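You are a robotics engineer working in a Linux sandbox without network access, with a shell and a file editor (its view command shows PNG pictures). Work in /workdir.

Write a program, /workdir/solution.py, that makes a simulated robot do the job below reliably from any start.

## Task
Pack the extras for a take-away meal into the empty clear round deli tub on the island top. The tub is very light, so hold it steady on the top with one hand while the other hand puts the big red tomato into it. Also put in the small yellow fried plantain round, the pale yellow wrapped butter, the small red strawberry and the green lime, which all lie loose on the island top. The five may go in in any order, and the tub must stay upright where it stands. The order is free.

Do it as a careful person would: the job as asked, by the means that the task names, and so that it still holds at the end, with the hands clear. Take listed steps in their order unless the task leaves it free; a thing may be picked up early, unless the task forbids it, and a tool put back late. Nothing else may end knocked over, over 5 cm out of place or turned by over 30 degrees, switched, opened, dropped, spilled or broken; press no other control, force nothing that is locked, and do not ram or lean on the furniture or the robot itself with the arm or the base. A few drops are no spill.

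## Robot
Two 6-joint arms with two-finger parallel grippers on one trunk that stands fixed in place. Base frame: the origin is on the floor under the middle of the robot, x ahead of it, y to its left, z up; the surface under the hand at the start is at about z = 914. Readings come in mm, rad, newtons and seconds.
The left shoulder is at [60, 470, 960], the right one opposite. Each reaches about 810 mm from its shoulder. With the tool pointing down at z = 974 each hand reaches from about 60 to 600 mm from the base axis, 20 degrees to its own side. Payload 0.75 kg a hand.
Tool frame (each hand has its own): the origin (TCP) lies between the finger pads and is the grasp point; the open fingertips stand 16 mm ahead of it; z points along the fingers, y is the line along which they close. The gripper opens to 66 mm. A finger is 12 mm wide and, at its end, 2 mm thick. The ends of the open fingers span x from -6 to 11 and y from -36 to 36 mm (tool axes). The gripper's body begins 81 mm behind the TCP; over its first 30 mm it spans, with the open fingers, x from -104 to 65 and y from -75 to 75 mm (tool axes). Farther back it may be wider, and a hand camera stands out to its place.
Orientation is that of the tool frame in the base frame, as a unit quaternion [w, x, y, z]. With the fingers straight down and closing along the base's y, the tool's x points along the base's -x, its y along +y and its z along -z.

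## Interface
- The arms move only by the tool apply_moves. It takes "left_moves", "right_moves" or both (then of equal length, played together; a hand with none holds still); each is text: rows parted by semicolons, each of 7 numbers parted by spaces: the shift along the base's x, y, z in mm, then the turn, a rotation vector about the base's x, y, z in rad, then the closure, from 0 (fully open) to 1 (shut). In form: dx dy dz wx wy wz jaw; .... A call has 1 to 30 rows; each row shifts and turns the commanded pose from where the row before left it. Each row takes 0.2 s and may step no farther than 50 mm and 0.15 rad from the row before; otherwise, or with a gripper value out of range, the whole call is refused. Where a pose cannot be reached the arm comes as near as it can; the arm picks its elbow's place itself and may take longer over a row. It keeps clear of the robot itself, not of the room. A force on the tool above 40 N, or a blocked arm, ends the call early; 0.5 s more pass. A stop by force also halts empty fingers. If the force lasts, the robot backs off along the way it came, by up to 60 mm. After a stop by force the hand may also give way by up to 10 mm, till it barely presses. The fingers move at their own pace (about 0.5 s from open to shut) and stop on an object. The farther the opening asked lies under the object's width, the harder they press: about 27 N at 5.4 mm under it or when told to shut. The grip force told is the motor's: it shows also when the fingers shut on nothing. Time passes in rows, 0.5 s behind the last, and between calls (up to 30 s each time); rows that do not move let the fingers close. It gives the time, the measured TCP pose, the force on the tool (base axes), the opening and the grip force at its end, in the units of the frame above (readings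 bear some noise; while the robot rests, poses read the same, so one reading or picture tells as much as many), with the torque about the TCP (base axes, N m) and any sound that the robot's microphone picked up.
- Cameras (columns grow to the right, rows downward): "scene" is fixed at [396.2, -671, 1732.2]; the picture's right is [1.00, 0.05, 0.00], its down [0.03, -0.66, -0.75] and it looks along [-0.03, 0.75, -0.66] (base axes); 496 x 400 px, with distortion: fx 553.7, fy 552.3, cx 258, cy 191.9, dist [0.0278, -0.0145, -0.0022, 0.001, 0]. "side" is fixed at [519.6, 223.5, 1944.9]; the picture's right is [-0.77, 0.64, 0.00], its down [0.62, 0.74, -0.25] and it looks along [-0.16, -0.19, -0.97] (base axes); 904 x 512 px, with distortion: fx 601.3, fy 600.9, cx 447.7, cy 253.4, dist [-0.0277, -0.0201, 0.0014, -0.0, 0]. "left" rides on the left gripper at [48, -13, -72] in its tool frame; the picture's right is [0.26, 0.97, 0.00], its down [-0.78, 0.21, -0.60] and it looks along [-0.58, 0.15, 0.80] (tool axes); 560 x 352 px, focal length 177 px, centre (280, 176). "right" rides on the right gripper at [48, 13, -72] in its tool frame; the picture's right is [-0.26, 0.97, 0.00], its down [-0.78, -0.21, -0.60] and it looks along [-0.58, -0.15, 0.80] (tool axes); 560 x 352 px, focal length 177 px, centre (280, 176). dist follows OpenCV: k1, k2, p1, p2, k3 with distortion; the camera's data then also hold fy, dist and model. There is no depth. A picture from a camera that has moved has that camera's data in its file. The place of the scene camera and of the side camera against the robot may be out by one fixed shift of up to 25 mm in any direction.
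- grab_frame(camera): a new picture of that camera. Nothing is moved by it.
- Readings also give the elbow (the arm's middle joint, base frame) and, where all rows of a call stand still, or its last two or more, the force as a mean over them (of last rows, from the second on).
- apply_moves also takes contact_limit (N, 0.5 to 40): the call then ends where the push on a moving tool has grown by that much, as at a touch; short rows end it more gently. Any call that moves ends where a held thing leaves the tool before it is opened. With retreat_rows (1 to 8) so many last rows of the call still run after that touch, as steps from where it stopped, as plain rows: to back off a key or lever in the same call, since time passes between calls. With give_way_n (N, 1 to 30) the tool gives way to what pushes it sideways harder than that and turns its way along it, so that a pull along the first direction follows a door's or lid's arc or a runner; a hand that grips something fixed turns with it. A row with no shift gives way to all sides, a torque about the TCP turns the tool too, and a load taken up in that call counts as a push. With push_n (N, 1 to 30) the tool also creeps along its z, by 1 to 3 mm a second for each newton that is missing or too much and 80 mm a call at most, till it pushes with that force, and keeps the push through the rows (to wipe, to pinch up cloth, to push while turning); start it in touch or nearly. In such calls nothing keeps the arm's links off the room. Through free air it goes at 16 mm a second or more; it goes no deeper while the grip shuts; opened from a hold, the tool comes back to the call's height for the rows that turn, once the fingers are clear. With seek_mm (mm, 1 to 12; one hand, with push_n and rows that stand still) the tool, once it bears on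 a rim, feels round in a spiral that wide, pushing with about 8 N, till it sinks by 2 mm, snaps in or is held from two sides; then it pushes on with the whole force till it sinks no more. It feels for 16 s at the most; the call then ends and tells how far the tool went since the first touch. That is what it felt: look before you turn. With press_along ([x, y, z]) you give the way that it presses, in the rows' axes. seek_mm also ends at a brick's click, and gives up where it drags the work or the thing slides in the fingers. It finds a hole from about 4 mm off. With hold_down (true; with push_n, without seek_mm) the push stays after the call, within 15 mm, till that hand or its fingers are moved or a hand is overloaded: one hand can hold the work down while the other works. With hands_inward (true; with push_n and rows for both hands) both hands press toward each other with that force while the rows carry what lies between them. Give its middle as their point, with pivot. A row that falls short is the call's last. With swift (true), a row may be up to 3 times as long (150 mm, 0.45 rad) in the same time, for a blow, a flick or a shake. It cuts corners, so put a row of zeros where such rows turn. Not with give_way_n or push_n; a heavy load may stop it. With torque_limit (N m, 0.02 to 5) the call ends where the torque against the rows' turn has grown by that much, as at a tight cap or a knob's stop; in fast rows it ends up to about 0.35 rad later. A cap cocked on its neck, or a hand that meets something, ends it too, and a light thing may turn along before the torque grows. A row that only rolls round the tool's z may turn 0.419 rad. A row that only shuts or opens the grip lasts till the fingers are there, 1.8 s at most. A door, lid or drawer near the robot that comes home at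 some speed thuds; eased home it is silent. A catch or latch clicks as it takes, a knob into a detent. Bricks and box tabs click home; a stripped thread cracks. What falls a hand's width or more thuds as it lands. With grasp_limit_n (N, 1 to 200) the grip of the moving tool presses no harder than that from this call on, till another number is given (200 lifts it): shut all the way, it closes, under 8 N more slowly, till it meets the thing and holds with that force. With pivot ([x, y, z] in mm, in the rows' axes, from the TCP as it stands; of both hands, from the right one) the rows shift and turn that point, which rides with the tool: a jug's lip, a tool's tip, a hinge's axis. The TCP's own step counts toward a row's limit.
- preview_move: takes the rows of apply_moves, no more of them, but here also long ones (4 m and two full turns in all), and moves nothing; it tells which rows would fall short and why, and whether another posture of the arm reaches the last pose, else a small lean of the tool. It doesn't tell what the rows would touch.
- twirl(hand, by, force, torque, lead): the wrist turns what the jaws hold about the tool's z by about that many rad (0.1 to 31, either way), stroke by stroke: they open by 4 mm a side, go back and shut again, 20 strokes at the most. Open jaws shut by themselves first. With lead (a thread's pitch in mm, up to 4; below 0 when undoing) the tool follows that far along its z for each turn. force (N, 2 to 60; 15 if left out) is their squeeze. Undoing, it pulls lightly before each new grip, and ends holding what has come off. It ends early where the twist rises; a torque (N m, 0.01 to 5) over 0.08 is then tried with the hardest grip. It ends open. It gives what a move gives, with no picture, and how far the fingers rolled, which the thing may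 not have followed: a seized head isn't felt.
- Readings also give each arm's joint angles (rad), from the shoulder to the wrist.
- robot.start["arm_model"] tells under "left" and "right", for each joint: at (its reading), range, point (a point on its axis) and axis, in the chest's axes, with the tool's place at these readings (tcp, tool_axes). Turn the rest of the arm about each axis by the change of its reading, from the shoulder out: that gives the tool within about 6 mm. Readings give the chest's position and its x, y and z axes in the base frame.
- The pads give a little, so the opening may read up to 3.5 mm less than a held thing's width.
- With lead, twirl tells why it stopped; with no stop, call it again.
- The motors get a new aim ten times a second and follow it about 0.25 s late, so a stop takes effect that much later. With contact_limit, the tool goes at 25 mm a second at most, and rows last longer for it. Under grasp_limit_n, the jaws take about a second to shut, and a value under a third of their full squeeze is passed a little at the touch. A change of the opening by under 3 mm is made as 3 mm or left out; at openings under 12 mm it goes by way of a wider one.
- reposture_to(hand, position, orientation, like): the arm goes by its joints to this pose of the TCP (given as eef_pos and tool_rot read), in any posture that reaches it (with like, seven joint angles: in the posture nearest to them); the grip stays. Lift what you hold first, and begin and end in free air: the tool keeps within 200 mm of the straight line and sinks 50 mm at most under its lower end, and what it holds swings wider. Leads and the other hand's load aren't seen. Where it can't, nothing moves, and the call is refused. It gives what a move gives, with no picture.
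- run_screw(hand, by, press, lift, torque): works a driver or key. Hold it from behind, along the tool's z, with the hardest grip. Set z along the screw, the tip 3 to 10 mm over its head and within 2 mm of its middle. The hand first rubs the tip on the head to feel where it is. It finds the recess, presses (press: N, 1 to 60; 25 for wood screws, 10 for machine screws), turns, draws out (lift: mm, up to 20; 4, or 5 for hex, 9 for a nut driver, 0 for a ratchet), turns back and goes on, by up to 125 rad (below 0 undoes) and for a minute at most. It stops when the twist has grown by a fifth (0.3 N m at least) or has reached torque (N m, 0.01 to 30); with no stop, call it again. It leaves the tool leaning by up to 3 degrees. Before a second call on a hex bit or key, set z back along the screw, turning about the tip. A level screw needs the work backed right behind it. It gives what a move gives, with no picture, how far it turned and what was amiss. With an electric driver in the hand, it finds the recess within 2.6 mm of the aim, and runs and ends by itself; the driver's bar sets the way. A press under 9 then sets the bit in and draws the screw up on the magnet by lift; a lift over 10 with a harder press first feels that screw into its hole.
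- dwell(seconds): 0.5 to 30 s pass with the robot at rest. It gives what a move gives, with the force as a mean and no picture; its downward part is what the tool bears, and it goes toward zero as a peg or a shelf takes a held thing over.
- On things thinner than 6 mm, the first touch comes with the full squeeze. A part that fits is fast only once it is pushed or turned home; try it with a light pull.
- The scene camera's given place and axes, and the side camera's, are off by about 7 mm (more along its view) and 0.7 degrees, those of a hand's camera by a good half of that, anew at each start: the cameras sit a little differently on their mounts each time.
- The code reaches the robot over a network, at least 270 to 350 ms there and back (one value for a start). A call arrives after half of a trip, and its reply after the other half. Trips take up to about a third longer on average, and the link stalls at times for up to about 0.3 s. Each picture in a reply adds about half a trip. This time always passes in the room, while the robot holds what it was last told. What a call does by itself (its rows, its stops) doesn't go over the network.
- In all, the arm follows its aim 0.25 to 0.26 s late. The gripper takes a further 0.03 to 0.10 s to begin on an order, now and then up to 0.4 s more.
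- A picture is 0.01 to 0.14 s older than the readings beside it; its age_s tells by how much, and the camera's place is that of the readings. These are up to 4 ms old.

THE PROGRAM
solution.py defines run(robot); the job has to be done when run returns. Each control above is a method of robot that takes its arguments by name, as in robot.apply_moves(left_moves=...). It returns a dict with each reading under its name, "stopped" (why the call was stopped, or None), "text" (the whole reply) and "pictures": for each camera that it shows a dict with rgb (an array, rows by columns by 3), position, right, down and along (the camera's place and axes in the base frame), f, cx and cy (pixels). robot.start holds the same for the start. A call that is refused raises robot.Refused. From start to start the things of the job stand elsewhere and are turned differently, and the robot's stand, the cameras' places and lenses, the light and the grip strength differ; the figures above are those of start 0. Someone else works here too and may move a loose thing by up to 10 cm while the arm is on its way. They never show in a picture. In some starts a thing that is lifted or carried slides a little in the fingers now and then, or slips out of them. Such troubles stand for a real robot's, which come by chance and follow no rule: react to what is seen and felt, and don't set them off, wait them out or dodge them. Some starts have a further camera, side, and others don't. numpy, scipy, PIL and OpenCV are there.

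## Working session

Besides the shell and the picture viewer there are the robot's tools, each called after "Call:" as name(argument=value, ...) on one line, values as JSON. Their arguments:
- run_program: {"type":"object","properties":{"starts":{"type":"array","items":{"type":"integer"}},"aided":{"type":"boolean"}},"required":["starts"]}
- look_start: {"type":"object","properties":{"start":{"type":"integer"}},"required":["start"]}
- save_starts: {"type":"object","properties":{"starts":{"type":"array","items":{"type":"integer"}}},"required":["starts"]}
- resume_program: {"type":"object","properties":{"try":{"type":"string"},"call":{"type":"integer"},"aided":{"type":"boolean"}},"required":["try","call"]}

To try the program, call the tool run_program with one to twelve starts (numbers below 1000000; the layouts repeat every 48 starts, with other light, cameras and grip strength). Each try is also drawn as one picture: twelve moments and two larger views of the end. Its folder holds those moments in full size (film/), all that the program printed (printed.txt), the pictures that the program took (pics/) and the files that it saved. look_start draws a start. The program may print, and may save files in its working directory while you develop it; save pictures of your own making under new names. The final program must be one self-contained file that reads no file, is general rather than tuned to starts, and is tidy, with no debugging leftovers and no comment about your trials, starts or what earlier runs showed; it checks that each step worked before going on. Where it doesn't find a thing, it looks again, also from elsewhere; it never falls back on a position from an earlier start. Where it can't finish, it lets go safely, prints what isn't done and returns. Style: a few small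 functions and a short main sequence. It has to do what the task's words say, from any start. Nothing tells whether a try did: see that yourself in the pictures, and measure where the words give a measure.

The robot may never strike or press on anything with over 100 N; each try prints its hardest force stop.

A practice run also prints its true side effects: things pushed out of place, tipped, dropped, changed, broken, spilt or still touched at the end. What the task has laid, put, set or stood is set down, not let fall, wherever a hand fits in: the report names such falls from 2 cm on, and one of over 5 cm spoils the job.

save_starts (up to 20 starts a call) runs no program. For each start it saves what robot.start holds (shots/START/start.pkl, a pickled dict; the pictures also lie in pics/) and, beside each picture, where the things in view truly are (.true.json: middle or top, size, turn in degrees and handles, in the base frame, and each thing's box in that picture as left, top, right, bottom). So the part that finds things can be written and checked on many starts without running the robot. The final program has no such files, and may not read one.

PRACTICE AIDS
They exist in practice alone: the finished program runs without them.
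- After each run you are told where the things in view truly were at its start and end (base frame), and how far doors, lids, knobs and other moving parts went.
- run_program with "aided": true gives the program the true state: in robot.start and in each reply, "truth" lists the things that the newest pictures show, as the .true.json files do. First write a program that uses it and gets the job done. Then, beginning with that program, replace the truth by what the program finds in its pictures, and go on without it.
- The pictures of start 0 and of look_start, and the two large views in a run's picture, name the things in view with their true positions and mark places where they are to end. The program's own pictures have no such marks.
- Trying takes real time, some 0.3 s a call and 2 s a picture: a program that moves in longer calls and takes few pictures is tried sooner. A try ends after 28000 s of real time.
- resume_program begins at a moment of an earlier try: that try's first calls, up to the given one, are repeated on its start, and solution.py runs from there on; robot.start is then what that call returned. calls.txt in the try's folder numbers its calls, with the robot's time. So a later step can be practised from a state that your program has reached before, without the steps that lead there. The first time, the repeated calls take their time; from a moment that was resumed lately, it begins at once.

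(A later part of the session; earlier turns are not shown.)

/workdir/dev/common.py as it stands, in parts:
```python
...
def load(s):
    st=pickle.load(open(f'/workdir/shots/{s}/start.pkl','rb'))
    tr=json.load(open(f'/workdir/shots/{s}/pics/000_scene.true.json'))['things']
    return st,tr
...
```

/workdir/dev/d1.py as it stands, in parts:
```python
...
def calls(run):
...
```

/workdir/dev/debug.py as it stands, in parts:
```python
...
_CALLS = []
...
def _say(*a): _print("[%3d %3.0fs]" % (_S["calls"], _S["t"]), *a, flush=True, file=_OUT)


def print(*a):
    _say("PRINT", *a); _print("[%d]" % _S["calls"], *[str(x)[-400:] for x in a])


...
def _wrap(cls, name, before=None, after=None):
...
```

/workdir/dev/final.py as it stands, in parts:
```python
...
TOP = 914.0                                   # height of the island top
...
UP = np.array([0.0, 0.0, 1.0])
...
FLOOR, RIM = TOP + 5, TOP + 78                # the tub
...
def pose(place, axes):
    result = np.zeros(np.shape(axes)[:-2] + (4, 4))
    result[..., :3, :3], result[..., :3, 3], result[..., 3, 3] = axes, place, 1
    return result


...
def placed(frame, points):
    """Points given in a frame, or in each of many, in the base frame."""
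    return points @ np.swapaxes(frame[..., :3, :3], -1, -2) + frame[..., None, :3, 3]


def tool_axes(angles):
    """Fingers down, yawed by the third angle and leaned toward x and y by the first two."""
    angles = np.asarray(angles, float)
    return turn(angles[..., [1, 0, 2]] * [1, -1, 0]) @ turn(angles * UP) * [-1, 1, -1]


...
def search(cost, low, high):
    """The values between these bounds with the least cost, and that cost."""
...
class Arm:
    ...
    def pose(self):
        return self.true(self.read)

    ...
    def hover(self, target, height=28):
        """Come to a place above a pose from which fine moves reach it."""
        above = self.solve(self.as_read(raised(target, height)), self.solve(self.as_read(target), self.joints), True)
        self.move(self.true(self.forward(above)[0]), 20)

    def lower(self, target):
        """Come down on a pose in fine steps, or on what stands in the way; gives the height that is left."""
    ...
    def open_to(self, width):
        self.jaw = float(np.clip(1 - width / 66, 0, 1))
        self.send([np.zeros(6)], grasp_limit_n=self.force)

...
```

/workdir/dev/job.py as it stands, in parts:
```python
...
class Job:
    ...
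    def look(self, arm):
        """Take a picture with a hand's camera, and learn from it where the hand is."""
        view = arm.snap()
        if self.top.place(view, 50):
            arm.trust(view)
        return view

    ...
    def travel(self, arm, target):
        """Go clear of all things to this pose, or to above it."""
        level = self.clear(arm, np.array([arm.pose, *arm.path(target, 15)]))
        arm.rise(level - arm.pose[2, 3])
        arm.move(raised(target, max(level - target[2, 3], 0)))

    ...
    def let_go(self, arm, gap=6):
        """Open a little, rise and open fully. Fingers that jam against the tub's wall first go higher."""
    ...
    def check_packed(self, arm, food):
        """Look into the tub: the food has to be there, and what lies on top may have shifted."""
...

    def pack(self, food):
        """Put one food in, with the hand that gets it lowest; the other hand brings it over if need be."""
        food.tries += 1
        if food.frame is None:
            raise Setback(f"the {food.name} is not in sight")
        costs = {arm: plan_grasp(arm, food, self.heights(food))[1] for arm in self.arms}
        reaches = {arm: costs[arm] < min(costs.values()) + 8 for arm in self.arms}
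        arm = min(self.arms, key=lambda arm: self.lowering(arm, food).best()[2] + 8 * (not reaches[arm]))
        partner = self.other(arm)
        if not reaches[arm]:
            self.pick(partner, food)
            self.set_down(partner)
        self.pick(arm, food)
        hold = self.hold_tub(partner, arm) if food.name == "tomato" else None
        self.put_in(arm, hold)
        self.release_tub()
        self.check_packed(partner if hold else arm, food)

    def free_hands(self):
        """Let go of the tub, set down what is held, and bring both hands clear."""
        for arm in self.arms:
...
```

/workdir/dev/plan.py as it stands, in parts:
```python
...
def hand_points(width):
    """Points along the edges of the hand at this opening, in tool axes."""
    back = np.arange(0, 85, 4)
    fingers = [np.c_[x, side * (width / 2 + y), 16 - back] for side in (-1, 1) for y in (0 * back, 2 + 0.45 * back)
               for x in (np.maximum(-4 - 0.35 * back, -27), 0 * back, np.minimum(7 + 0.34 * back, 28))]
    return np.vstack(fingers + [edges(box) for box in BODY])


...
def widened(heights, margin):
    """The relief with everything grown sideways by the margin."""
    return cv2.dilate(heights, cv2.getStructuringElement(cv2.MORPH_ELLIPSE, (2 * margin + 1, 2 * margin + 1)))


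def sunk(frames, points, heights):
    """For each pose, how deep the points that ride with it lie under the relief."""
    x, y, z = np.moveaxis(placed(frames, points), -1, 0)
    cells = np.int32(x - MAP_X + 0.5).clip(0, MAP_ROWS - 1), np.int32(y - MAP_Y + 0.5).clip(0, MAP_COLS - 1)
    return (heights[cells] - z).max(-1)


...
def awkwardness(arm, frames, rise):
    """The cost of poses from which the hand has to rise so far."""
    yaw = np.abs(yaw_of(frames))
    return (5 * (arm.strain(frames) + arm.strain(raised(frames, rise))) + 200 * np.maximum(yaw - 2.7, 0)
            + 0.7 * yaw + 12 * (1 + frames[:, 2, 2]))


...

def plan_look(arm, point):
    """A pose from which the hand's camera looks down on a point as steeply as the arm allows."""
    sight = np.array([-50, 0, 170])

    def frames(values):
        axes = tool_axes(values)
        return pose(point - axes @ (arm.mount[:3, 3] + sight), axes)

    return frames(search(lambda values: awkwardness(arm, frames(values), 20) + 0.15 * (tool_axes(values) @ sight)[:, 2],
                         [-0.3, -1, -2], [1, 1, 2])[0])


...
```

```bash
cd /workdir/dev; cat find.py
```

```text
# ---------------------------------------------------------------- finding things

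def on_map(frame):
    return 0 < frame[0, 3] - MAP_X < MAP_ROWS and 0 < frame[1, 3] - MAP_Y < MAP_COLS


def over_tub(frame, tub):
    return np.linalg.norm(frame[:2, 3] - tub) < RIM_RADIUS - 8


class Food:
    """One of the five, as an ellipsoid of known size and colour."""

    def __init__(self, name, half, hues, chroma, flat, depth, force, snug):
        self.name, self.half, self.hues, self.chroma = name, np.array(half), hues, chroma
        self.flat = flat                           # its underside, from round (0) to flat (1)
        self.in_hand = np.array([1.5, 0, depth])   # where its middle is held, in tool axes
        self.force = force                         # the grip that holds it without harm, N
        self.snug = snug                           # how far lying low in the tub counts over being let go low
        self.oblong = half[1] > 1.2 * half[0]      # then it takes the least room on end, its thin side to the wall
        self.frame, self.packed, self.tries, self.lookalikes = None, False, 0, []

    def mask(self, view):
        return despeckled((view.hue > self.hues[0]) & (view.hue < self.hues[1]) & (view.chroma > self.chroma), 3)

    def offness(self, frame, view, rays):
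        """How far rays pass from the middle; 1 is on the outline."""
        rays = rays @ frame[:3, :3] / self.half
        eye = (view.pose[:3, 3] - frame[:3, 3]) @ frame[:3, :3] / self.half
        along = np.minimum(rays @ eye, 0)
        return np.sqrt(np.maximum(eye @ eye - along ** 2 / (rays ** 2).sum(-1), 0))

    def agreement(self, frame, views):
        """Near 1 where the views show its colour inside this outline and none around it."""
        total = weight = 0.0
        for view in views:
            pixels = np.argwhere(view.dark[::3, ::3] == 0) * 3
            off, own = self.offness(frame, view, view.rays(pixels[:, ::-1])), self.mask(view)[tuple(pixels.T)]
            inside, around = own[off < 0.75], own[(off > 1.25) & (off < 1.6)]
            if len(inside) > 1 and len(around) > 1:
                share = min(np.sqrt(len(inside) / 20), 1)
                total, weight = total + share * (inside.mean() - around.mean()), weight + share
        return total / (weight + 0.1 * len(views))

    def sightings(self, views, tub):
        """Frames on the top or in the tub that fit a patch of its colour, each with its agreement."""
        for view in views:
            _, _, stats, middles = cv2.connectedComponentsWithStats(self.mask(view))
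            for (area, middle), height in itertools.product(zip(stats[1:, 4], middles[1:]), (0, 20, 40, 60)):
                frame = pose(view.ground(middle[None], TOP + self.half[2] + height)[0], np.eye(3))
                sight = frame[:3, 3] - view.pose[:3, 3]
                depth = max(sight @ view.pose[:3, 2], 0)
                radius = np.sqrt(area / np.pi * depth ** 3 / np.linalg.norm(sight)) / view.lens[0, 0]
                beside = on_map(frame) and np.linalg.norm(frame[:2, 3] - tub) > FOOT_RADIUS + self.half[0] - 4
                if (0.7 < radius / self.half.mean() < 1.35 and (over_tub(frame, tub) or beside and not height)
                        and all(apart(frame, other) > 40 for other in self.lookalikes)):
                    yield frame, self.agreement(frame, views)

    def note_lookalikes(self, views, tub):
        """Remember other things of its colour and size, so as never to take one of them for it."""
        self.lookalikes = [frame for frame, agreement in self.sightings(views, tub)
                           if agreement > 0.45 and apart(frame, self.frame) > 130 and not over_tub(frame, tub)]

    def strayed(self, views, tub):
        """Whether the views show it outside the tub."""
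        return any(agreement > 0.6 and not over_tub(frame, tub) for frame, agreement in self.sightings(views, tub))

    def find(self, views, tub):
        """Find it anew, or where it was last; gives whether the views show it."""
        frame, around = self.frame, tub if self.frame is None else self.frame[:2, 3]
        found, agreement = max(self.sightings(views, tub), default=(None, 0),
                               key=lambda seen: seen[1] - np.linalg.norm(seen[0][:2, 3] - around) / 2000)
        if agreement > (0.4 if frame is None else max(self.agreement(frame, views) + 0.15, 0.4)):
            frame = found
        if frame is not None and over_tub(frame, tub):
            frame = self.fit([frame], views, IN_TUB)
        elif frame is not None:
            upright = pose([*frame[:2, 3], TOP + self.half[2]], np.eye(3))
            toppled = pose([*frame[:2, 3], TOP + self.half[0]], turn([0, np.pi / 2, 0]))
            frame = self.fit([upright, toppled] if self.tries > 1 else [upright], views, ON_TOP)
        seen = frame is not None and self.agreement(frame, views) > 0.33
        if seen or not self.packed:
            self.frame, self.packed = frame if seen else None, seen and over_tub(frame, tub)
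        return seen

    def outline(self, frame, view):
        """Rays along the edge of its patch of colour, and which of them have bare stone beside them."""
        _, labels = cv2.connectedComponents(self.mask(view))
        pixels = np.argwhere(labels)
        votes = labels[tuple(pixels[self.offness(frame, view, view.rays(pixels[:, ::-1])) < 1].T)]
        if len(votes) < 12:
            return np.zeros((0, 3)), np.zeros(0, bool)
        patch = np.uint8(labels == np.bincount(votes).argmax())
        edge = cv2.findContours(patch, cv2.RETR_EXTERNAL, cv2.CHAIN_APPROX_NONE)[0][0][::2, 0]
        hiding = (view.dark > 0) | (view.chroma > 13) & (cv2.dilate(patch, np.ones((7, 7))) == 0)
        hiding = cv2.dilate(np.uint8(hiding), np.ones((9, 9)), borderValue=1)
        return view.rays(edge), hiding[edge[:, 1], edge[:, 0]] == 0

    def fit(self, frames, views, doubt):
        """Shift and turn one of these frames, the first by preference, onto the outlines by about the doubt."""
        outlines = [(view, *self.outline(frames[0], view)) for view in views]

        def moved(change, frame):
            return pose(frame[:3, 3] + change[:3], turn(change[3:]) @ frame[:3, :3])

        def misfit(change, frame):
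            parts = [change / doubt]
            for view, rays, free in outlines:
                miss = (self.offness(moved(change, frame), view, rays) - 1) * self.half.mean()
                miss = np.where(free, miss, np.maximum(miss, 0))
                parts.append(np.arcsinh(miss / 1.5) * np.sqrt(8 / (len(miss) + 10)))
            return np.concatenate(parts)

        fits = [(least_squares(misfit, np.r_[np.zeros(5), yaw * doubt[5] / 3], x_scale=doubt, args=[frame]), frame)
                for frame in frames for yaw in (-0.8, 0.8)]
        best, frame = min(fits, key=lambda fit: fit[0].cost * (1 if fit[1] is frames[0] else 1.2))
        return moved(best.x, frame)


def menu():
    """The five in the order of packing."""
    return [Food("strawberry", (12.5, 12.5, 12.5), (10, 60), 20, flat=0.6, depth=8, force=5, snug=0.25),
            Food("tomato", (29, 29, 25), (10, 60), 20, flat=0.15, depth=11, force=8, snug=0.45),
            Food("butter", (24, 36, 28), (88, 113), 7, flat=0.6, depth=1, force=11, snug=0.8),
            Food("lime", (21.5, 23.5, 20), (113, 145), 18, flat=0, depth=8, force=8, snug=0.8),
            Food("plantain", (19.5, 19.5, 15), (60, 93), 12, flat=1, depth=9, force=7, snug=0.8)]


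def tub_evidence(view, top):
    """For each map cell, how well a tub standing there explains where the view differs from the map."""
    grey, weight = view.flat()
    mask = np.float32((weight > 0) & (top.known > 0))
    rest = blurred(grey - top.grey, mask, 1.5)
    sure = cv2.erode(mask, np.ones((5, 5))) / (1 + (cv2.GaussianBlur(top.veins ** 2, (0, 0), 2) / 0.04 ** 2))
    slopes = np.dstack(np.gradient(rest)) * sure[..., None]
    eye = view.pose[:3, 3] - [MAP_X, MAP_Y, TOP]
    evidence = np.zeros((MAP_ROWS, MAP_COLS), np.float32)
    for radius, height in ((RIM_RADIUS, RIM - TOP), (FOOT_RADIUS, 0)):
        grow = eye[2] / (eye[2] - height)
        warp = np.array([[grow, 0, eye[1] * (1 - grow)], [0, grow, eye[0] * (1 - grow)], [0, 0, 1]])
        level = np.pad(np.clip(warped(slopes, warp, evidence.shape), -0.012, 0.012), ((60, 60), (60, 60), (0, 0)))
        for arc in circle(80).reshape(10, 8, 2):
            edge = 0
            for way in np.float32(arc):
                i, j = np.int32(np.round(60 + radius * way))
                slope = level[i:i + MAP_ROWS, j:j + MAP_COLS]
                edge = edge + slope[..., 0] * way[0] + slope[..., 1] * way[1]
            evidence += np.maximum(edge, -0.5 * edge) / 0.04
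    return evidence - cv2.blur(evidence, (25, 25))
```

```bash
cd /workdir; ls; ls dev | tr '\n' ' '; echo; cat dev/e7.py; echo ------; cat dev/pk5.py; echo -----; cat dev/debug.py
```

```text
dev
head.txt
pics
runs
shots
solution.py
start0
a.py b.py base_0_0.8_24.pkl base_1_0.8_24.pkl build.sh butter_pts.npy c.py common.py core.py d1.py d2.py d3.py d4.py d5.py d6.py d7.py d8.py d9.py debug.py e.py e2.py e3.py e4.py e5.py e6.py e7.py e8.py end1.png endview.py final.py final_023.py find.py h1.py h2.py h3.py hull_butter.npy job.py job1.sh kin.py lg.py m.py n0.txt n1.txt o0.txt o1.txt o2.txt oa.txt ob.txt old1 old2 old3 old4 old5 orders.py p0.txt p1.py p1.txt p2.py pk.py pk2.py pk3.py pk4.py pk5.py plan.py q1.py q2.py q3.py q4.py q5.py q6.py q7.py q7b.py q8.py q9.py s1.py s116.png scan.sh sim.py sim2.py sv.sh t1.py t10.py t11.py t12.py t13.py t2.py t3.py t4.py t5.py t6.py t7.py t8.py t9.py v.py v2.py va.py vb.py vis.py w.sh x1.py 
# releases in the tub: asked - reached; end states
import pickle,sys,glob,re,numpy as np
np.set_printoptions(precision=0,suppress=True,linewidth=220)
J={}; E=[]
for run in sorted(sum([glob.glob('/workdir/runs/'+a+'*') for a in sys.argv[1:]],[]),key=lambda r:(r.split('_')[0],int(r.split('start')[1]))):
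    start,C=pickle.load(open(run+'/calls.pkl','rb'))
    L=open(run+'/log.txt').read().split('\n')
    food=None
    for k,l in enumerate(L):
        if '== pack' in l: food=l.split()[-1]
        if '-- put_in' in l:
            for m in L[k+1:]:
                g=re.search(r'jaw \w+ ([\d.]+) -> ([\d.]+)',m)
                if g: J.setdefault(food,[]).append(round(float(g[1])-float(g[2]),1)); break
                if '--' in m or '==' in m: break
    T=C[-1][3]; tub=np.array([*T['deli tub']['centre'][:2],914])
    out=run.split('/')[-1].replace('start','')
    zs=[]
    for f in ('strawberry','tomato','butter','lime','plantain'):
        p=np.array(T[f]['centre'])-tub; zs.append(p[2])
        out+=' | %s r%2.0f b%4.0f z%2.0f'%(f[0],np.hypot(*p[:2]),np.degrees(np.arctan2(p[1],p[0])),p[2])+(' t%3d'%T[f]['tilt'] if f[0] in 'bp' else '')
    E.append((max(zs),out,zs))
for f in J: print(f,sorted(J[f]))
for z,o,_ in sorted(E)[::-1][:22]: print(o)
Z=np.array([e[2] for e in E]); print(len(Z),'mean',Z.mean(0),'sd',Z.std(0)); print('max',np.sort(Z.max(1)))
------
exec(open('pk4.py').read().split("if __name__")[0])
def base2(seed,mu,toppled,pitch,yaw,order,fall=3):
    rng=np.random.default_rng(seed); names,C,R,mem=[],[],[],{}
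    flip=Rt.from_rotvec([0,0,np.pi*rng.integers(2)]).as_matrix()
    rot=Rt.from_rotvec([0,0,np.radians(yaw)]).as_matrix()@Rt.from_rotvec([0,np.radians(pitch),0]).as_matrix()@Rt.from_rotvec([np.pi/2*toppled*rng.choice([-1,1]),0,0]).as_matrix()@flip
    for k in order:
        if k=='B': mem=place('B',names,C,R,mem,rng,mu,rot,noise=3,rnoise=.2,fall=fall)
        else: mem=place(k,names,C,R,mem,rng,mu,Rt.from_rotvec([0,rng.uniform(-.6,.6)*(k in 'LP'),0]).as_matrix(),noise=2.5)
    return heights(names,C,R)
for spec in sys.argv[2:]:
    t0=time.time(); out=np.array([base2(s,0.8,*eval(spec)) for s in range(int(sys.argv[1]))])
    print('%-30s'%spec,'mean BLP',out.mean(0),'max pct 10/50/75/90/100',np.percentile(out.max(1),[10,50,75,90,100]),'%.0fs'%(time.time()-t0),flush=True)
-----


# ================================================================ development only
import pickle as _pickle, time as _time, traceback as _tb, functools as _ft
np.set_printoptions(precision=1, suppress=True, linewidth=220)
_CALLS = []
_T, _LOG, _S = {}, [], dict(calls=0, t=0, job=None)


class _Robot:
    def __init__(s, robot):
        s._r = robot; s.start = robot.start; s.Refused = robot.Refused; s._note(robot.start)

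    def _note(s, reply):
        for t in reply.get("truth") or []:
            for key in ("deli tub", "tomato", "strawberry", "butter", "lime", "plantain"):
                if key in t["name"]: _T[key] = t
        _S["t"] = reply.get("time_s", _S["t"])

    def __getattr__(s, name):
        def call(**k):
            _S["calls"] += 1
            reply = getattr(s._r, name)(**k); s._note(reply)
            _CALLS.append((name, k, {a: b for a, b in reply.items() if a not in ("pictures", "truth")}, dict(_T)))
            if name == "grab_frame" and k["camera"] != "scene" and _S["job"]:
                arm = [a for a in _S["job"].arms if a.side == k["camera"]][0]
                _S["creep"] = np.array(reply["pictures"][arm.side]["position"]) - (arm.read @ _S.setdefault("m" + arm.side, _S["m0"][arm.side]))[:3, 3]
            if reply.get("stopped"): _say("STOPPED", reply["stopped"][:150], *[(reply[s + "_eef_pos"], reply[s + "_contact_force"]) for s in ("left", "right") if s + "_moves" in k])
            for line in reply.get("text", "").split("\n"):
                if any(w in line.lower() for w in ("short", "sound", "thud", "heard", "itself")): _say("TEXT", line[:200])
            return reply
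        return call


_OUT = open("log.txt", "w")
_print = print


def _say(*a): _print("[%3d %3.0fs]" % (_S["calls"], _S["t"]), *a, flush=True, file=_OUT)


def print(*a):
    _say("PRINT", *a); _print("[%d]" % _S["calls"], *[str(x)[-400:] for x in a])


def _state(job):
    tub = np.array(_T["deli tub"]["centre"][:2]) if _T else None
    if job.tub is None: return
    out = "tub %s" % job.tub + ("" if tub is None else " err %s tilt %s" % (job.tub - tub, _T["deli tub"]["tilt"]))
    for f in job.foods:
        if f.frame is None: out += " | %s None" % f.name[:4]; continue
        out += " | %s " % f.name[:4]
        if f.packed: out += "IN%s" % np.round(f.frame[:3, 3] - [*job.tub, TOP])
        if f.name in _T:
            c = np.array(_T[f.name]["centre"])
            out += ("true%s" % (c - [*tub, TOP])) if f.packed else "e%s" % np.round(f.frame[:3, 3] - c)
        elif not f.packed: out += "%s" % np.round(f.frame[:3, 3])
    _say(out)


def _wrap(cls, name, before=None, after=None):
    plain = getattr(cls, name)

    @_ft.wraps(plain)
    def call(*a, **k):
        if before: before(*a, **k)
        result = plain(*a, **k)
        if after: after(result, *a, **k)
        return result
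    setattr(cls, name, call)


def _names(a): return [getattr(x, "side", None) or getattr(x, "name", "") for x in a]


def _keep(view, tag):
    job = _S["job"]
    _LOG.append(dict(tag=tag, call=_S["calls"], rgb=cv2.imencode(".png", view.rgb)[1], lens=view.lens, view=view, truth=dict(_T),
                     hands=[(a.pose, a.width, a.load and a.load.name, a.grip, a.mount) for a in job.arms] if job else None,
                     foods={f.name: (None if f.frame is None else f.frame.copy(), f.packed) for f in job.foods} if job else None,
                     tub=job and job.tub))


def _settle():
    for entry in _LOG:
        if "view" in entry: entry["pose"] = entry.pop("view").pose


_wrap(Job, "__init__", after=lambda r, job, robot: _S.update(job=job, m0={a.side: np.linalg.inv(a.read) @ View(robot.start["pictures"][a.side]).pose for a in job.arms}))
for _n in ("pack", "pick", "set_down", "hold_tub", "put_in", "check_packed", "free_hands", "look_again"):
    if hasattr(Job, _n): _wrap(Job, _n, before=lambda job, *a, n=_n, **k: (_settle(), _say("==" if n in ("pack", "free_hands") else "--", n, *_names(a))))
for _n in ("survey", "check_packed"):
    _wrap(Job, _n, after=lambda r, job, *a: _state(job))
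_wrap(Job, "scene", after=lambda v, job: _keep(v, "scene"))
_wrap(Arm, "snap", after=lambda v, arm: _keep(v, arm.side))
_wrap(Job, "survey", before=lambda job, s: _say("== survey"),
      after=lambda r, job, s: _S.setdefault("top", (np.float16(job.top.grey), np.float16(job.top.weight), job.top.bare, job.scene_pose)))
_wrap(TopMap, "place", after=lambda r, top, view, *a: None if r else _say("NOT PLACED"))
_wrap(Arm, "trust", before=lambda arm, view: _S.update(e=arm.error),
      after=lambda r, arm, view: _say("   look", arm.side, "jump", arm.error[:3, 3] - _S["e"][:3, 3], np.degrees(turn_of(_S["e"][:3, :3].T @ arm.error[:3, :3]))))
_wrap(Arm, "lower", after=lambda r, arm, target, *a: _say("   lowered", arm.side, target[:3, 3] - [*_S["job"].tub, TOP], "ang", np.degrees(tool_angles(target[:3, :3])).round(), "err", arm.pose[:3, 3] - target[:3, 3], np.degrees(turn_of(arm.pose[:3, :3] @ target[:3, :3].T)), "F %.0f" % np.linalg.norm(_CALLS[-1][2][arm.side + "_contact_force"]),
      *(["load", (arm.pose @ arm.grip)[:3, 3] - [*_S["job"].tub, TOP], "true", np.array(_T[arm.load.name]["centre"]) - [*_T["deli tub"]["centre"][:2], TOP] if _T else ""] if arm.load else [])))
_wrap(Arm, "open_to", after=lambda r, arm, w: w < 66 and _say("   jaw", arm.side, "%.1f" % w, "->", arm.width, _CALLS[-1][2][arm.side + "_grasp_force"]))
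_wrap(Job, "follow", after=lambda r, job, f, views: _say("   follow", f.name, "moved %.1f agree %.2f" % (r, f.agreement(f.frame, views)), f.frame[:3, 3] - (_T[f.name]["centre"] if _T else 0)))
_wrap(Job, "find_tub", after=lambda r, job, views, *a: _say("   tub moved %.1f" % r, job.tub - (_T["deli tub"]["centre"][:2] if _T else 0), "tilt", _T and (_T["deli tub"]["tilt"], _T["deli tub"]["yaw"], _T["deli tub"]["centre"]),
      ["%.1f/%.1f" % (e[tuple(np.int32(job.tub - [MAP_X, MAP_Y]))], e.max()) for e in _S.pop("ev")]))
_plain_evidence = tub_evidence


def tub_evidence(*a):
    e = _plain_evidence(*a); _S.setdefault("ev", []).append(e); return e


_plain_run = run


def run(robot):
    t0 = _time.time()
    try:
        _plain_run(_Robot(robot))
    except Exception:
        print(_tb.format_exc())
    _settle()
    _say("end; cpu %.0f real %.0f" % (_time.process_time(), _time.time() - t0))
    _pickle.dump((_LOG, _S.get("top")), open("log.pkl", "wb"))
    _pickle.dump((robot.start, _CALLS), open("calls.pkl", "wb"))

_wrap(Arm, "move", after=lambda r, arm, t, pace=30, fine=False: pace <= 20 and _say("     moved err", arm.pose[:3, 3] - t[:3, 3], "slack", arm.slack))
_wrap(Food, "agreement", after=lambda r, f, frame, views: len(views) == 1 and _say("   between %.2f" % r))
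```

View /workdir/start0/pics/000_scene.png

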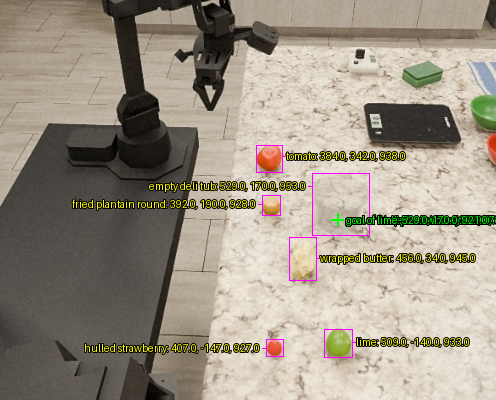

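```bash
cd /workdir/dev; ls ../runs | cut -d_ -f1 | sort | uniq -c | tr '\n' ' '; echo; python3 e7.py 028; cat pk4.py; cat e8.py
```

```text
      1 004       1 005       1 006       1 007       1 008       1 009       1 010       1 011       1 012       4 013       8 014       3 015       4 016       4 017       2 018       8 019      12 020      12 021      12 022      12 023       4 024       1 025       1 026       1 027      12 028 
strawberry [-0.2, 0.0, 0.0, 0.0, 0.0, 0.0, 0.0, 0.0, 0.0, 0.0, 0.0, 0.1]
tomato [-0.3, -0.1, 0.0, 0.0, 0.0, 0.5, 0.6, 2.1, 3.2, 4.9, 5.0, 5.1]
butter [-2.4, -0.8, -0.5, -0.2, -0.1, -0.1, -0.1, 0.0, 0.0, 0.0, 0.0, 1.4]
lime [-0.2, -0.1, 0.0, 0.0, 0.0, 0.0, 0.0, 0.0, 0.1, 0.2, 0.3, 0.3]
plantain [-0.1, -0.1, -0.1, -0.1, 0.0, 0.0, 0.0, 0.0, 0.2, 0.3, 0.3, 0.4]
028_146 | s r29 b  -2 z17 | t r18 b 164 z28 | b r24 b -48 z67 t 86 | l r28 b 125 z73 | p r31 b-151 z87 t 34
028_141 | s r29 b -96 z19 | t r17 b 126 z29 | b r22 b   8 z77 t 92 | l r28 b-172 z66 | p r38 b-110 z87 t 41
028_164 | s r27 b   2 z16 | t r11 b-139 z33 | b r21 b  49 z84 t 61 | l r29 b -88 z73 | p r27 b 172 z68 t 26
028_148 | s r27 b -96 z17 | t r17 b 118 z28 | b r22 b -72 z65 t 88 | l r30 b 163 z73 | p r33 b  76 z84 t 18
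028_152 | s r30 b -60 z18 | t r14 b 146 z28 | b r17 b -50 z67 t 64 | l r31 b 158 z71 | p r32 b  79 z83 t 74
028_144 | s r28 b-109 z18 | t r16 b  43 z28 | b r19 b-177 z68 t 81 | l r25 b -23 z70 | p r32 b  70 z81 t 46
028_161 | s r25 b-143 z19 | t r15 b  62 z28 | b r23 b-155 z69 t105 | l r26 b  16 z70 | p r31 b 111 z78 t 58
028_159 | s r31 b -86 z19 | t r17 b 130 z28 | b r24 b -19 z56 t120 | l r29 b 178 z72 | p r31 b  94 z77 t 13
028_147 | s r27 b -33 z17 | t r16 b-176 z28 | b r20 b  11 z72 t 49 | l r30 b-132 z73 | p r30 b 130 z75 t 24
028_142 | s r29 b -55 z17 | t r13 b  99 z28 | b r25 b -74 z71 t118 | l r29 b  78 z74 | p r27 b-170 z60 t 29
028_140 | s r30 b -88 z17 | t r14 b 107 z28 | b r23 b -67 z66 t121 | l r29 b-176 z68 | p r29 b  86 z65 t 13
028_143 | s r27 b-112 z17 | t r16 b  27 z28 | b r24 b-150 z58 t156 | l r27 b  66 z66 | p r30 b -27 z66 t 16
12 mean [18. 28. 68. 71. 76.] sd [1. 1. 7. 3. 9.]
max [66. 68. 74. 75. 77. 78. 81. 83. 84. 84. 87. 87.]
import os,pickle
os.environ['OMP_NUM_THREADS']=os.environ['OPENBLAS_NUM_THREADS']='1'
src=open('pk3.py').read().split("def trial(order,rots")[0]
src2=open('pk2.py').read().split("def trial")[0]
src2=src2.replace("def dem(names,C,R,mu,steps=450,mem=None):","def dem(names,C,R,mu,steps=450,mem=None,push=None):")
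src2=src2.replace("        mem=new\n","        mem=new\n        if push: push(it,C,R,V,F,m)\n").replace("if it>80 and","if not push and it>80 and")
exec(src2); exec(src.split("\n",3)[3])
def place(k,names,C,R,mem,rng,mu,rot,look=None,noise=2.0,rnoise=.12,fall=3):
    opts=options(k,rot,names,C,R,rng)
    if look:
        opts=[(max(o[0]+.5*np.hypot(*o[1]),min(p[3] for p in options(look,np.eye(3),names+[k],C+[np.r_[o[1],o[3]]],R+[o[2]],rng)))+.1*o[0],*o[1:]) for o in sorted(opts,key=lambda o:o[0])[:12]]
    best=min(opts,key=lambda o:o[0])
    xy=best[1]+rng.normal(size=2)*noise; r=Rt.from_rotvec(rng.normal(size=3)*rnoise).as_matrix()@best[2]
    options(k,rot,names,C,R,rng,1)
    xy=xy*min(1,(np.hypot(*best[1])+1)/np.hypot(*xy))
    z=max(rest(k,r,xy,names,C,R)+fall,LOW[k])
    names.append(k); C.append(np.r_[xy,z]); R.append(r); return dem(names,C,R,mu,mem=mem)
def heights(names,C,R):
    z={k:(c+r@[0,0,6*(k=='B')])[2] for k,c,r in zip(names,C,R)}; return np.array([z[k] for k in 'BLP'])
def tuck(i,names,C,R,mem,mu,force=8,depth=70,inward=0.3,steps=500,maxtravel=25,lock=True):
    c0=C[i].copy()
    if c0[2]<depth+3: return mem
    d=np.r_[-c0[:2]/np.hypot(*c0[:2])*inward,-1]; L=min(c0[2]-depth,maxtravel)
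    def push(it,C,R,V,F,m):
        aim=c0+d*L*min(it/(steps*.7),1); f=(aim-C[i])*0.012*1.0
        n=np.linalg.norm(f); f*=min(1,force*0.012/(n+1e-9)); F[i,:3]+=f-0.1*m[i]*V[i,:3]
        if lock: V[i,3:]*=0.5
    mem=dem(names,C,R,mu,steps,mem,push); return dem(names,C,R,mu,mem=mem)
def base(seed,mu,toppled):
    rng=np.random.default_rng(seed); names,C,R,mem=[],[],[],{}
    for k in 'ST': mem=place(k,names,C,R,mem,rng,mu,np.eye(3))
    flip=Rt.from_rotvec([0,0,np.pi*rng.integers(2)]).as_matrix()
    rot=Rt.from_rotvec([0,rng.uniform(-.7,.7),0]).as_matrix()@Rt.from_rotvec([np.pi/2*toppled*rng.choice([-1,1]),0,0]).as_matrix()@flip
    mem=place('B',names,C,R,mem,rng,mu,rot,noise=3,rnoise=.2)
    return names,C,R,mem
import copy
def variant(state,seed,mu,order='LP',look=False,tucks='',**k):
    names,C,R,mem=copy.deepcopy(state); rng=np.random.default_rng(seed+1000)
    if 'B' in tucks: mem=tuck(2,names,C,R,mem,mu,**{**k,'inward':-0.6,'depth':C[2][2]-12})
    for n,f in enumerate(order):
        rot=Rt.from_rotvec([0,rng.uniform(-.6,.6),0]).as_matrix()
        mem=place(f,names,C,R,mem,rng,mu,rot,look=order[1] if look and n==0 else None,noise=2.5)
        if f in tucks: mem=tuck(len(names)-1,names,C,R,mem,mu,**k)
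    return heights(names,C,R)
if __name__=='__main__':
    toppled=int(sys.argv[1]); mu=float(sys.argv[2]); N=int(sys.argv[3]); fn=f'base_{toppled}_{mu}_{N}.pkl'
    S=pickle.load(open(fn,'rb')) if os.path.exists(fn) else [base(s,mu,toppled) for s in range(N)]; pickle.dump(S,open(fn,'wb'))
    for spec in sys.argv[4:]:
        t0=time.time(); out=np.array([variant(st,s,mu,**eval('dict(%s)'%spec)) for s,st in enumerate(S)])
        print('top',toppled,'mu',mu,'%-40s'%spec,'mean BLP',out.mean(0),'max pct 10/50/75/90/100',np.percentile(out.max(1),[10,50,75,90,100]),'%.0fs'%(time.time()-t0),flush=True)
# per food: state at release and after
import pickle,sys,glob,re,numpy as np
np.set_printoptions(precision=0,suppress=True,linewidth=220)
food=sys.argv[1]; rows=[]
for run in sorted(sum([glob.glob('/workdir/runs/'+a+'*') for a in sys.argv[2:]],[]),key=lambda r:(r.split('_')[0],int(r.split('start')[1]))):
    start,C=pickle.load(open(run+'/calls.pkl','rb'))
    L=open(run+'/log.txt').read().split('\n')
    num=lambda l:int(re.match(r'\[ *(\d+)',l).group(1))
    cur=None; last=None
    for k,l in enumerate(L):
        if '== pack' in l: cur=l.split()[-1]
        if '-- put_in' in l and cur==food: last=k
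    low=[l for l in L[last:] if 'lowered' in l][0]; n0=num(low)
    n1=num([l for l in L[last:] if 'check_packed' in l][0])+3
    def st(n,f=food):
        T=C[n-1][3]; p=np.array(T[f]['centre'])-[*T['deli tub']['centre'][:2],914]
        return np.hypot(*p[:2]),np.degrees(np.arctan2(p[1],p[0])),p[2],T[f]['tilt']
    a,b,c=st(n0),st(n1),st(len(C)); ang=np.array(re.findall(r'\[([^\]]*)\]',low)[2].split(),float)
    mx=max(st(len(C),f)[2] for f in ('butter','lime','plantain'))
    rows.append((mx,'%-7s lean%3.0f rel r%2.0f z%3.0f t%3d | rest r%2.0f db%4.0f z%2.0f t%3d opp%4.0f | end r%2.0f z%2.0f | max %d'%(run.split('/')[-1].replace('start',''),np.hypot(*ang[:2]),a[0],a[2],a[3],b[0],(b[1]-a[1]+180)%360-180,b[2],b[3],abs((b[1]-st(n1,'tomato')[1])%360-180),c[0],c[2],mx)))
for r in sorted(rows): print(r[1])
```

```bash
cd /workdir/dev; for f in butter lime plantain; do echo $f; python3 e8.py $f 028; done; python3 - <<'E'
import pickle
s,C=pickle.load(open('/workdir/runs/028_start146/calls.pkl','rb'))
for k,v in C[-1][3].items(): print(k,{a:b for a,b in v.items() if a!='box'})
E
grep -A22 "pack plantain" ../runs/028_start146/log.txt | tail -5; tail -22 ../runs/028_start146/log.txt | cut -c1-260
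```

```text
butter
028_143 lean 46 rel r25 z 94 t 94 | rest r23 db  20 z59 t156 opp   3 | end r24 z58 | max 66
028_140 lean 54 rel r25 z 94 t 98 | rest r23 db -17 z65 t125 opp  11 | end r23 z66 | max 68
028_142 lean 49 rel r26 z 92 t 95 | rest r25 db -24 z72 t119 opp   8 | end r25 z71 | max 74
028_147 lean 45 rel r24 z 94 t 83 | rest r20 db -17 z73 t 47 opp   9 | end r20 z72 | max 75
028_159 lean 39 rel r28 z 88 t 91 | rest r25 db -12 z56 t120 opp  36 | end r24 z56 | max 77
028_161 lean 43 rel r23 z 99 t 88 | rest r23 db   0 z71 t 94 opp  42 | end r23 z69 | max 78
028_144 lean 59 rel r27 z 91 t 78 | rest r19 db   8 z69 t 79 opp  43 | end r19 z68 | max 81
028_152 lean 47 rel r25 z105 t 85 | rest r16 db   3 z66 t 63 opp  17 | end r17 z67 | max 83
028_148 lean 47 rel r30 z 97 t 86 | rest r23 db -23 z67 t 88 opp   9 | end r22 z65 | max 84
028_164 lean 48 rel r24 z 93 t 71 | rest r21 db  -7 z83 t 62 opp   5 | end r21 z84 | max 84
028_141 lean 45 rel r26 z 94 t100 | rest r20 db -22 z80 t 89 opp  74 | end r22 z77 | max 87
028_146 lean 45 rel r28 z100 t 88 | rest r23 db  -5 z67 t 89 opp  29 | end r24 z67 | max 87
lime
028_143 lean 38 rel r29 z 87 t 64 | rest r27 db  69 z67 t145 opp 143 | end r27 z66 | max 66
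028_140 lean 54 rel r32 z 92 t 92 | rest r29 db  18 z68 t 68 opp 103 | end r29 z68 | max 68
028_142 lean 14 rel r30 z 78 t 29 | rest r29 db  -0 z74 t 35 opp 159 | end r29 z74 | max 74
028_147 lean 55 rel r30 z 86 t 28 | rest r30 db  -5 z73 t 25 opp 132 | end r30 z73 | max 75
028_159 lean 62 rel r28 z 85 t 61 | rest r29 db  -4 z72 t 66 opp 132 | end r29 z72 | max 77
028_161 lean 14 rel r26 z 78 t 28 | rest r26 db   4 z72 t 34 opp 126 | end r26 z70 | max 78
028_144 lean 18 rel r27 z 81 t 49 | rest r25 db  -6 z70 t 46 opp 111 | end r25 z70 | max 81
028_152 lean 51 rel r33 z 95 t 35 | rest r31 db  20 z71 t114 opp 169 | end r31 z71 | max 83
028_148 lean 39 rel r33 z 91 t 72 | rest r29 db -15 z74 t 68 opp 140 | end r30 z73 | max 84
028_164 lean 55 rel r27 z 88 t 77 | rest r29 db  -0 z73 t 90 opp 128 | end r29 z73 | max 84
028_141 lean 49 rel r30 z 88 t 43 | rest r28 db -46 z65 t 14 opp 113 | end r28 z66 | max 87
028_146 lean 45 rel r28 z 84 t 87 | rest r29 db  19 z74 t113 opp 143 | end r28 z73 | max 87
plantain
028_143 lean 52 rel r28 z101 t 56 | rest r30 db  12 z66 t 16 opp 126 | end r30 z66 | max 66
028_140 lean 25 rel r31 z 89 t 24 | rest r29 db  -4 z65 t 13 opp 159 | end r29 z65 | max 68
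028_142 lean 43 rel r33 z 90 t 56 | rest r27 db  12 z60 t 29 opp  88 | end r27 z60 | max 74
028_147 lean 25 rel r30 z 75 t 25 | rest r30 db   0 z75 t 24 opp 126 | end r30 z75 | max 75
028_159 lean 21 rel r33 z 87 t 39 | rest r31 db  -3 z77 t 13 opp 143 | end r31 z77 | max 77
028_161 lean 37 rel r37 z 90 t 38 | rest r31 db   3 z78 t 58 opp 131 | end r31 z78 | max 78
028_144 lean 40 rel r34 z 85 t 47 | rest r32 db  12 z81 t 46 opp 153 | end r32 z81 | max 81
028_152 lean 44 rel r28 z 93 t 65 | rest r32 db  -1 z83 t 74 opp 113 | end r32 z83 | max 83
028_148 lean 35 rel r33 z 91 t 20 | rest r33 db  -9 z84 t 18 opp 138 | end r33 z84 | max 84
028_164 lean 54 rel r31 z 86 t  5 | rest r27 db   3 z68 t 26 opp 130 | end r27 z68 | max 84
028_141 lean 33 rel r35 z 88 t 49 | rest r38 db   2 z87 t 41 opp  55 | end r38 z87 | max 87
028_146 lean 29 rel r32 z 89 t 30 | rest r31 db   1 z87 t 34 opp 135 | end r31 z87 | max 87
deli tub {'name': 'empty deli tub', 'centre': [444.0, 67.0, 953.0], 'size': [112.0, 112.0, 78.0], 'yaw': 42.0, 'tilt': 0, 'foot_top_z': [914.0, 992.0]}
tomato {'name': 'tomato', 'centre': [427.0, 72.0, 942.0], 'size': [60.0, 58.0, 51.0], 'yaw': 131.0, 'tilt': 6, 'foot_top_z': [912.0, 972.0]}
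plantain {'name': 'fried plantain round', 'centre': [417.0, 52.0, 1001.0], 'size': [38.0, 38.0, 28.0], 'yaw': -154.0, 'tilt': 34, 'foot_top_z': [975.0, 1027.0]}
butter {'name': 'wrapped butter', 'centre': [460.0, 49.0, 981.0], 'size': [75.0, 50.0, 62.0], 'yaw': -31.0, 'tilt': 86, 'foot_top_z': [936.0, 1025.0]}
strawberry {'name': 'hulled strawberry', 'centre': [473.0, 66.0, 931.0], 'size': [27.0, 27.0, 27.0], 'yaw': 165.0, 'tilt': 0, 'foot_top_z': [918.0, 945.0]}
lime {'name': 'lime', 'centre': [428.0, 90.0, 987.0], 'size': [45.0, 53.0, 45.0], 'yaw': 2.0, 'tilt': 112, 'foot_top_z': [949.0, 1025.0]}
[185 312s]      moved err [0.4 0.  1.6] slack [-0.4  0.   1.   0.9 -1.  -1. ]
[185 312s]    lowered left [-25.  -12.7  93.5] ang [-13. -26.  49.] err [0.4 0.  1.6] [-0.   0.2  0.1] F 23 load [-26.9 -16.4  89.6] true [-28. -15.  89.]
[186 314s]    jaw left 40.6 -> 40.3 0.1
[187 315s]      moved err [-0.4  0.4  1.8] slack [-0.3  0.  -1.  -0.2  1.   1. ]
[189 318s] -- check_packed left plantain
[182 309s]      moved err [ 0.4 -1.4 -1.3] slack [-1. -1.  1.  1. -1. -1.]
[183 310s]      moved err [ 0.1  0.4 -1.9] slack [-1.   0.   1.   0.6 -1.  -1. ]
[184 311s]      moved err [0.1 0.3 1.3] slack [-0.8  0.   1.   1.  -1.  -1. ]
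[185 312s]      moved err [0.4 0.  1.6] slack [-0.4  0.   1.   0.9 -1.  -1. ]
[185 312s]    lowered left [-25.  -12.7  93.5] ang [-13. -26.  49.] err [0.4 0.  1.6] [-0.   0.2  0.1] F 23 load [-26.9 -16.4  89.6] true [-28. -15.  89.]
[186 314s]    jaw left 40.6 -> 40.3 0.1
[187 315s]      moved err [-0.4  0.4  1.8] slack [-0.3  0.  -1.  -0.2  1.   1. ]
[189 318s] -- check_packed left plantain
[191 320s]    look left jump [-0.2  1.5  0.7] [ 1.1 -0.8  0. ]
[192 320s]    tub moved 2.2 [ 0. -2.] tilt (0, 42.0, [444.0, 67.0, 953.0]) ['5.4/5.4', '5.8/5.8']
[192 320s] tub [444.  65.] err [ 0. -2.] tilt 0 | stra IN[20.  5. 13.]true[29. -1. 17.] | toma IN[-9.  2. 30.]true[-17.   5.  28.] | butt IN[ 12. -11.  60.]true[ 16. -18.  67.] | lime IN[-17.  23.  76.]true[-16.  23.  73.] | plan IN[-23. -13.  93.]true[-27. -1
[192 320s] == free_hands
[193 326s] == survey
[196 330s]    look left jump [ 1.5 -0.5  2.4] [-2.   2.4  0. ]
[198 333s]    look left jump [-0.2  0.5  0.1] [0.2 0.4 0.5]
[200 337s]    look left jump [-2.8  2.7 -0.6] [ 0.1  0.6 -0.3]
[203 342s]    look right jump [0.9 1.4 1.1] [ 1.3 -0.6  0.5]
[205 346s]    look right jump [ 1.8 -1.6  1.1] [ 0.   0.2 -0.4]
[207 349s]    look right jump [-1.2 -4.2 -0.3] [0.4 0.2 0.2]
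[208 352s]    tub moved 2.0 [0. 0.] tilt (0, 42.0, [444.0, 67.0, 953.0]) ['3.7/4.0', '3.5/5.0', '2.9/3.4', '2.0/3.5', '1.0/4.5', '4.5/4.5', '0.4/3.5']
[208 352s] tub [444.  67.] err [0. 0.] tilt 0 | stra IN[20.  5. 13.]true[29. -1. 17.] | toma IN[-9.  2. 30.]true[-17.   5.  28.] | butt IN[ 12. -11.  60.]true[ 16. -18.  67.] | lime IN[-17.  23.  76.]true[-16.  23.  73.] | plan IN[-23. -13.  93.]true[-27. -15.
[208 352s] end; cpu 54 real 726
```

```bash
cd /workdir/dev; mkdir -p old6; cp core.py find.py plan.py job.py debug.py old6/; cp final.py final_028.py
python3 - <<'E'
p=open('plan.py').read()
p=p.replace('''def plan_look(arm, point):''','''def plan_press(arm, point, heights):
    """A pose with the nearly shut fingertips at a point, clear of all that is around it."""
    points, heights = hand_points(12), widened(heights, 3)

    def frames(values):
        axes = tool_axes(values)
        return pose(point - 16 * axes[..., 2], axes)

    return frames(search(lambda values: awkwardness(arm, frames(values), 45)
                         + 2 * np.maximum(sunk(frames(values), points, heights), 0), [-0.3, -1, -2], [1, 1, 2])[0])


def plan_look(arm, point):''')
open('plan.py','w').write(p)
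j=open('job.py').read()
j=j.replace('''    def pack(self, food):''','''    def tuck_in(self, arm, food):
        """Press a food that is wedged above the rim gently down, so that its neighbours make room."""
        depth = food.frame[2, 3] - RIM + 12
        press = plan_press(arm, food.frame[:3, 3] + (food.half.mean() - depth) * UP, self.heights(food))
        self.travel(arm, press)
        self.look(arm)
        arm.open_to(12)
        arm.hover(press, depth + 15)
        arm.lower(press)
        self.let_go(arm, 0)
        self.check_packed(arm, food)

    def pack(self, food):''')
j=j.replace('''        self.check_packed(partner if hold else arm, food)
''','''        self.check_packed(partner if hold else arm, food)
        if food.frame[2, 3] > RIM - 2:
            self.tuck_in(arm, food)
''')
open('job.py','w').write(j)
d=open('debug.py').read()
d=d.replace('"look_again")','"tuck_in")')
d+='''
_wrap(Arm, "move", after=lambda r, arm, t, pace=30, fine=False: pace == 7 and not arm.load and arm.width < 20 and _T and _say("     PRESS tip %.0f" % (placed(arm.pose, np.array([[0, 0, 16.]]))[0, 2] - TOP), "F", np.array(_CALLS[-1][2][arm.side + "_contact_force"])))
'''
open('debug.py','w').write(d)
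E
./build.sh; sed -n 1,200p sim2.py | head -120
```

```text
1138 final.py
import os,sys,time
os.environ['OMP_NUM_THREADS']=os.environ['OPENBLAS_NUM_THREADS']='1'
import numpy as np
PK={}; exec(open('pk2.py').read().split("if __name__=='__main__'")[0].replace("exec(open('pk.py').read().split(\"if __name__\")[0])",open('pk.py').read().split("if __name__")[0]),PK)
exec(open('p1.py').read().split("if __name__")[0])
exec(open(sys.argv[1]).read())
cv2.setNumThreads(1)
np.set_printoptions(precision=0,suppress=True,linewidth=220)
KEY=dict(tomato='T',strawberry='S',butter='B',plantain='P',lime='L')
def body(food,frame,tub):
    F=frame@pose([0,0,-3 if food.name=='butter' else 0],turn(UP*np.pi/2) if food.name=='butter' else np.eye(3))
    return F[:3,3]-[*tub,TOP],F[:3,:3]
def unbody(food,c,r,tub):
    return pose(c+[*tub,TOP],r)@np.linalg.inv(pose([0,0,-3 if food.name=='butter' else 0],turn(UP*np.pi/2) if food.name=='butter' else np.eye(3)))
TOPPLED=0; SEED=0; MU=0.8; ORDER='STBLP'
import pickle,copy
def simulate(s):
    arms,foods,tub=setup(s); rng=np.random.default_rng(s+SEED)
    byk={KEY[f.name]:f for f in foods}; names,C,R_=[],[],[]; mem={}; info=[]
    if TOPPLED:
        f=byk['B']; f.frame=pose([*f.frame[:2,3],TOP+24],f.frame[:3,:3]@turn([0,rng.choice([-1,1])*np.pi/2,0]))
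    cache='/tmp/st_%d_%d.pkl'%(s,SEED)
    for k in ORDER:
        f=byk[k]
        if k in 'ST' and os.path.exists(cache):
            names,C,R_,mem=pickle.load(open(cache,'rb'))
            for kk,cc,rr in zip(names,C,R_): byk[kk].frame=unbody(byk[kk],cc,rr,tub)
            continue
        H=relief(tub,[g for g in foods if g is not f])
        plans={a:plan_grasp(a,f,H) for a in arms}; costs={a:plans[a][1] for a in arms}
        reaches={a:costs[a]<min(costs.values())+8 for a in arms}
        job=Job.__new__(Job); job.arms,job.foods,job.tub=arms,foods,tub
        arm=min(arms,key=lambda a:job.lowering(a,f).best()[2]+8*(not reaches[a])); other=arms[arm is arms[0]]
        grasp,cost=plans[arm]; hand=' '
        if not reaches[arm]:
            hand='*'; g2=plans[other][0]; other.load=f; other.grip=np.linalg.inv(g2)@f.frame; other.read=g2
            ho=plan_handover(other,arm,H,np.pad(np.ones((450,700),np.uint8),((100,150),(300,300))))
            if other.strain(ho[None])[0]>1: hand='!'
            f.frame=ho@other.grip; other.load=None
            grasp,cost=plan_grasp(arm,f,H)
        grip=np.linalg.inv(grasp)@f.frame; low=Lowering(arm,f,grip,tub,H)
        tool,gap,c=low.best(None)
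        c0,r0=body(f,tool@grip,tub); c0=c0+np.r_[rng.normal(size=2)*2.5,0]
        r0=turn(rng.normal(size=3)*0.12)@r0
        if k=='B' and rng.integers(2): r0=r0@turn(UP*np.pi)
        for _ in range(30):
            W=PK['SH'][k]@r0.T+c0; rr=np.hypot(*W.T[:2]); d=np.where(W[:,2]<78,rr-PK['rad'](W[:,2]),-9); j=d.argmax()
            if d[j]<0.2: break
            c0[:2]-=W[j,:2]/rr[j]*0.5
        PK['HI']={kk:(PK['SH'][kk]@q.T@PK['D'].T).max(0)+PK['D']@c for kk,c,q in zip(names,C,R_)}
        c0[2]=max(c0[2],min(PK['rest'](k,r0,c0[:2],names,C,R_),c0[2]+12))
        names.append(k); C.append(c0.copy()); R_.append(r0); mem=PK['dem'](names,C,R_,MU,mem=mem)
        for kk,cc,rr in zip(names,C,R_): byk[kk].frame=unbody(byk[kk],cc,rr,tub)
        if k=='T': pickle.dump((names,C,R_,mem),open(cache,'wb'))
        if k=='B':
            L=tool@grip; u=(L[:2,3]-tub)/np.linalg.norm(L[:2,3]-tub)
            info.append('%s%s gcost%3.0f glean%3.0f | lean%3.0f yaw%4.0f pitch%3.0f face%3.0f opp%4.0f r%2.0f z%3.0f strain%2.0f > r%2.0f z%2.0f'%(arm.side[0],hand,cost,np.degrees(np.arccos(-grasp[2,2])),np.degrees(np.arccos(-tool[2,2])),np.degrees(yaw_of(tool[None])[0]),
                np.degrees(np.arcsin(abs(L[2,1]))),np.degrees(np.arccos(abs(L[:2,0]@u))),np.degrees(np.arccos(-u@C[1][:2]/np.hypot(*C[1][:2]))),np.hypot(*c0[:2]),c0[2],arm.strain(tool[None])[0],np.hypot(*C[-1][:2]),C[-1][2]))
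    z={k:(c+r@[0,0,6*(k=='B')])[2] for k,c,r in zip(names,C,R_)}
    print('%2d'%s,[int(np.linalg.norm(tub-a.shoulder[:2])) for a in arms],' | '.join(info),'||',np.array([z[k] for k in 'BLP']),flush=True)
    return [z[k] for k in 'BLP']
for x in sys.argv[3:]: exec(open(x).read() if x.endswith('.py') else x)
out=np.array([simulate(s) for s in eval(sys.argv[2])])
print('MEAN',out.mean(0),'mean max %.1f'%out.max(1).mean(),'max pct 25/50/75/90/100',np.percentile(out.max(1),[25,50,75,90,100]))
```

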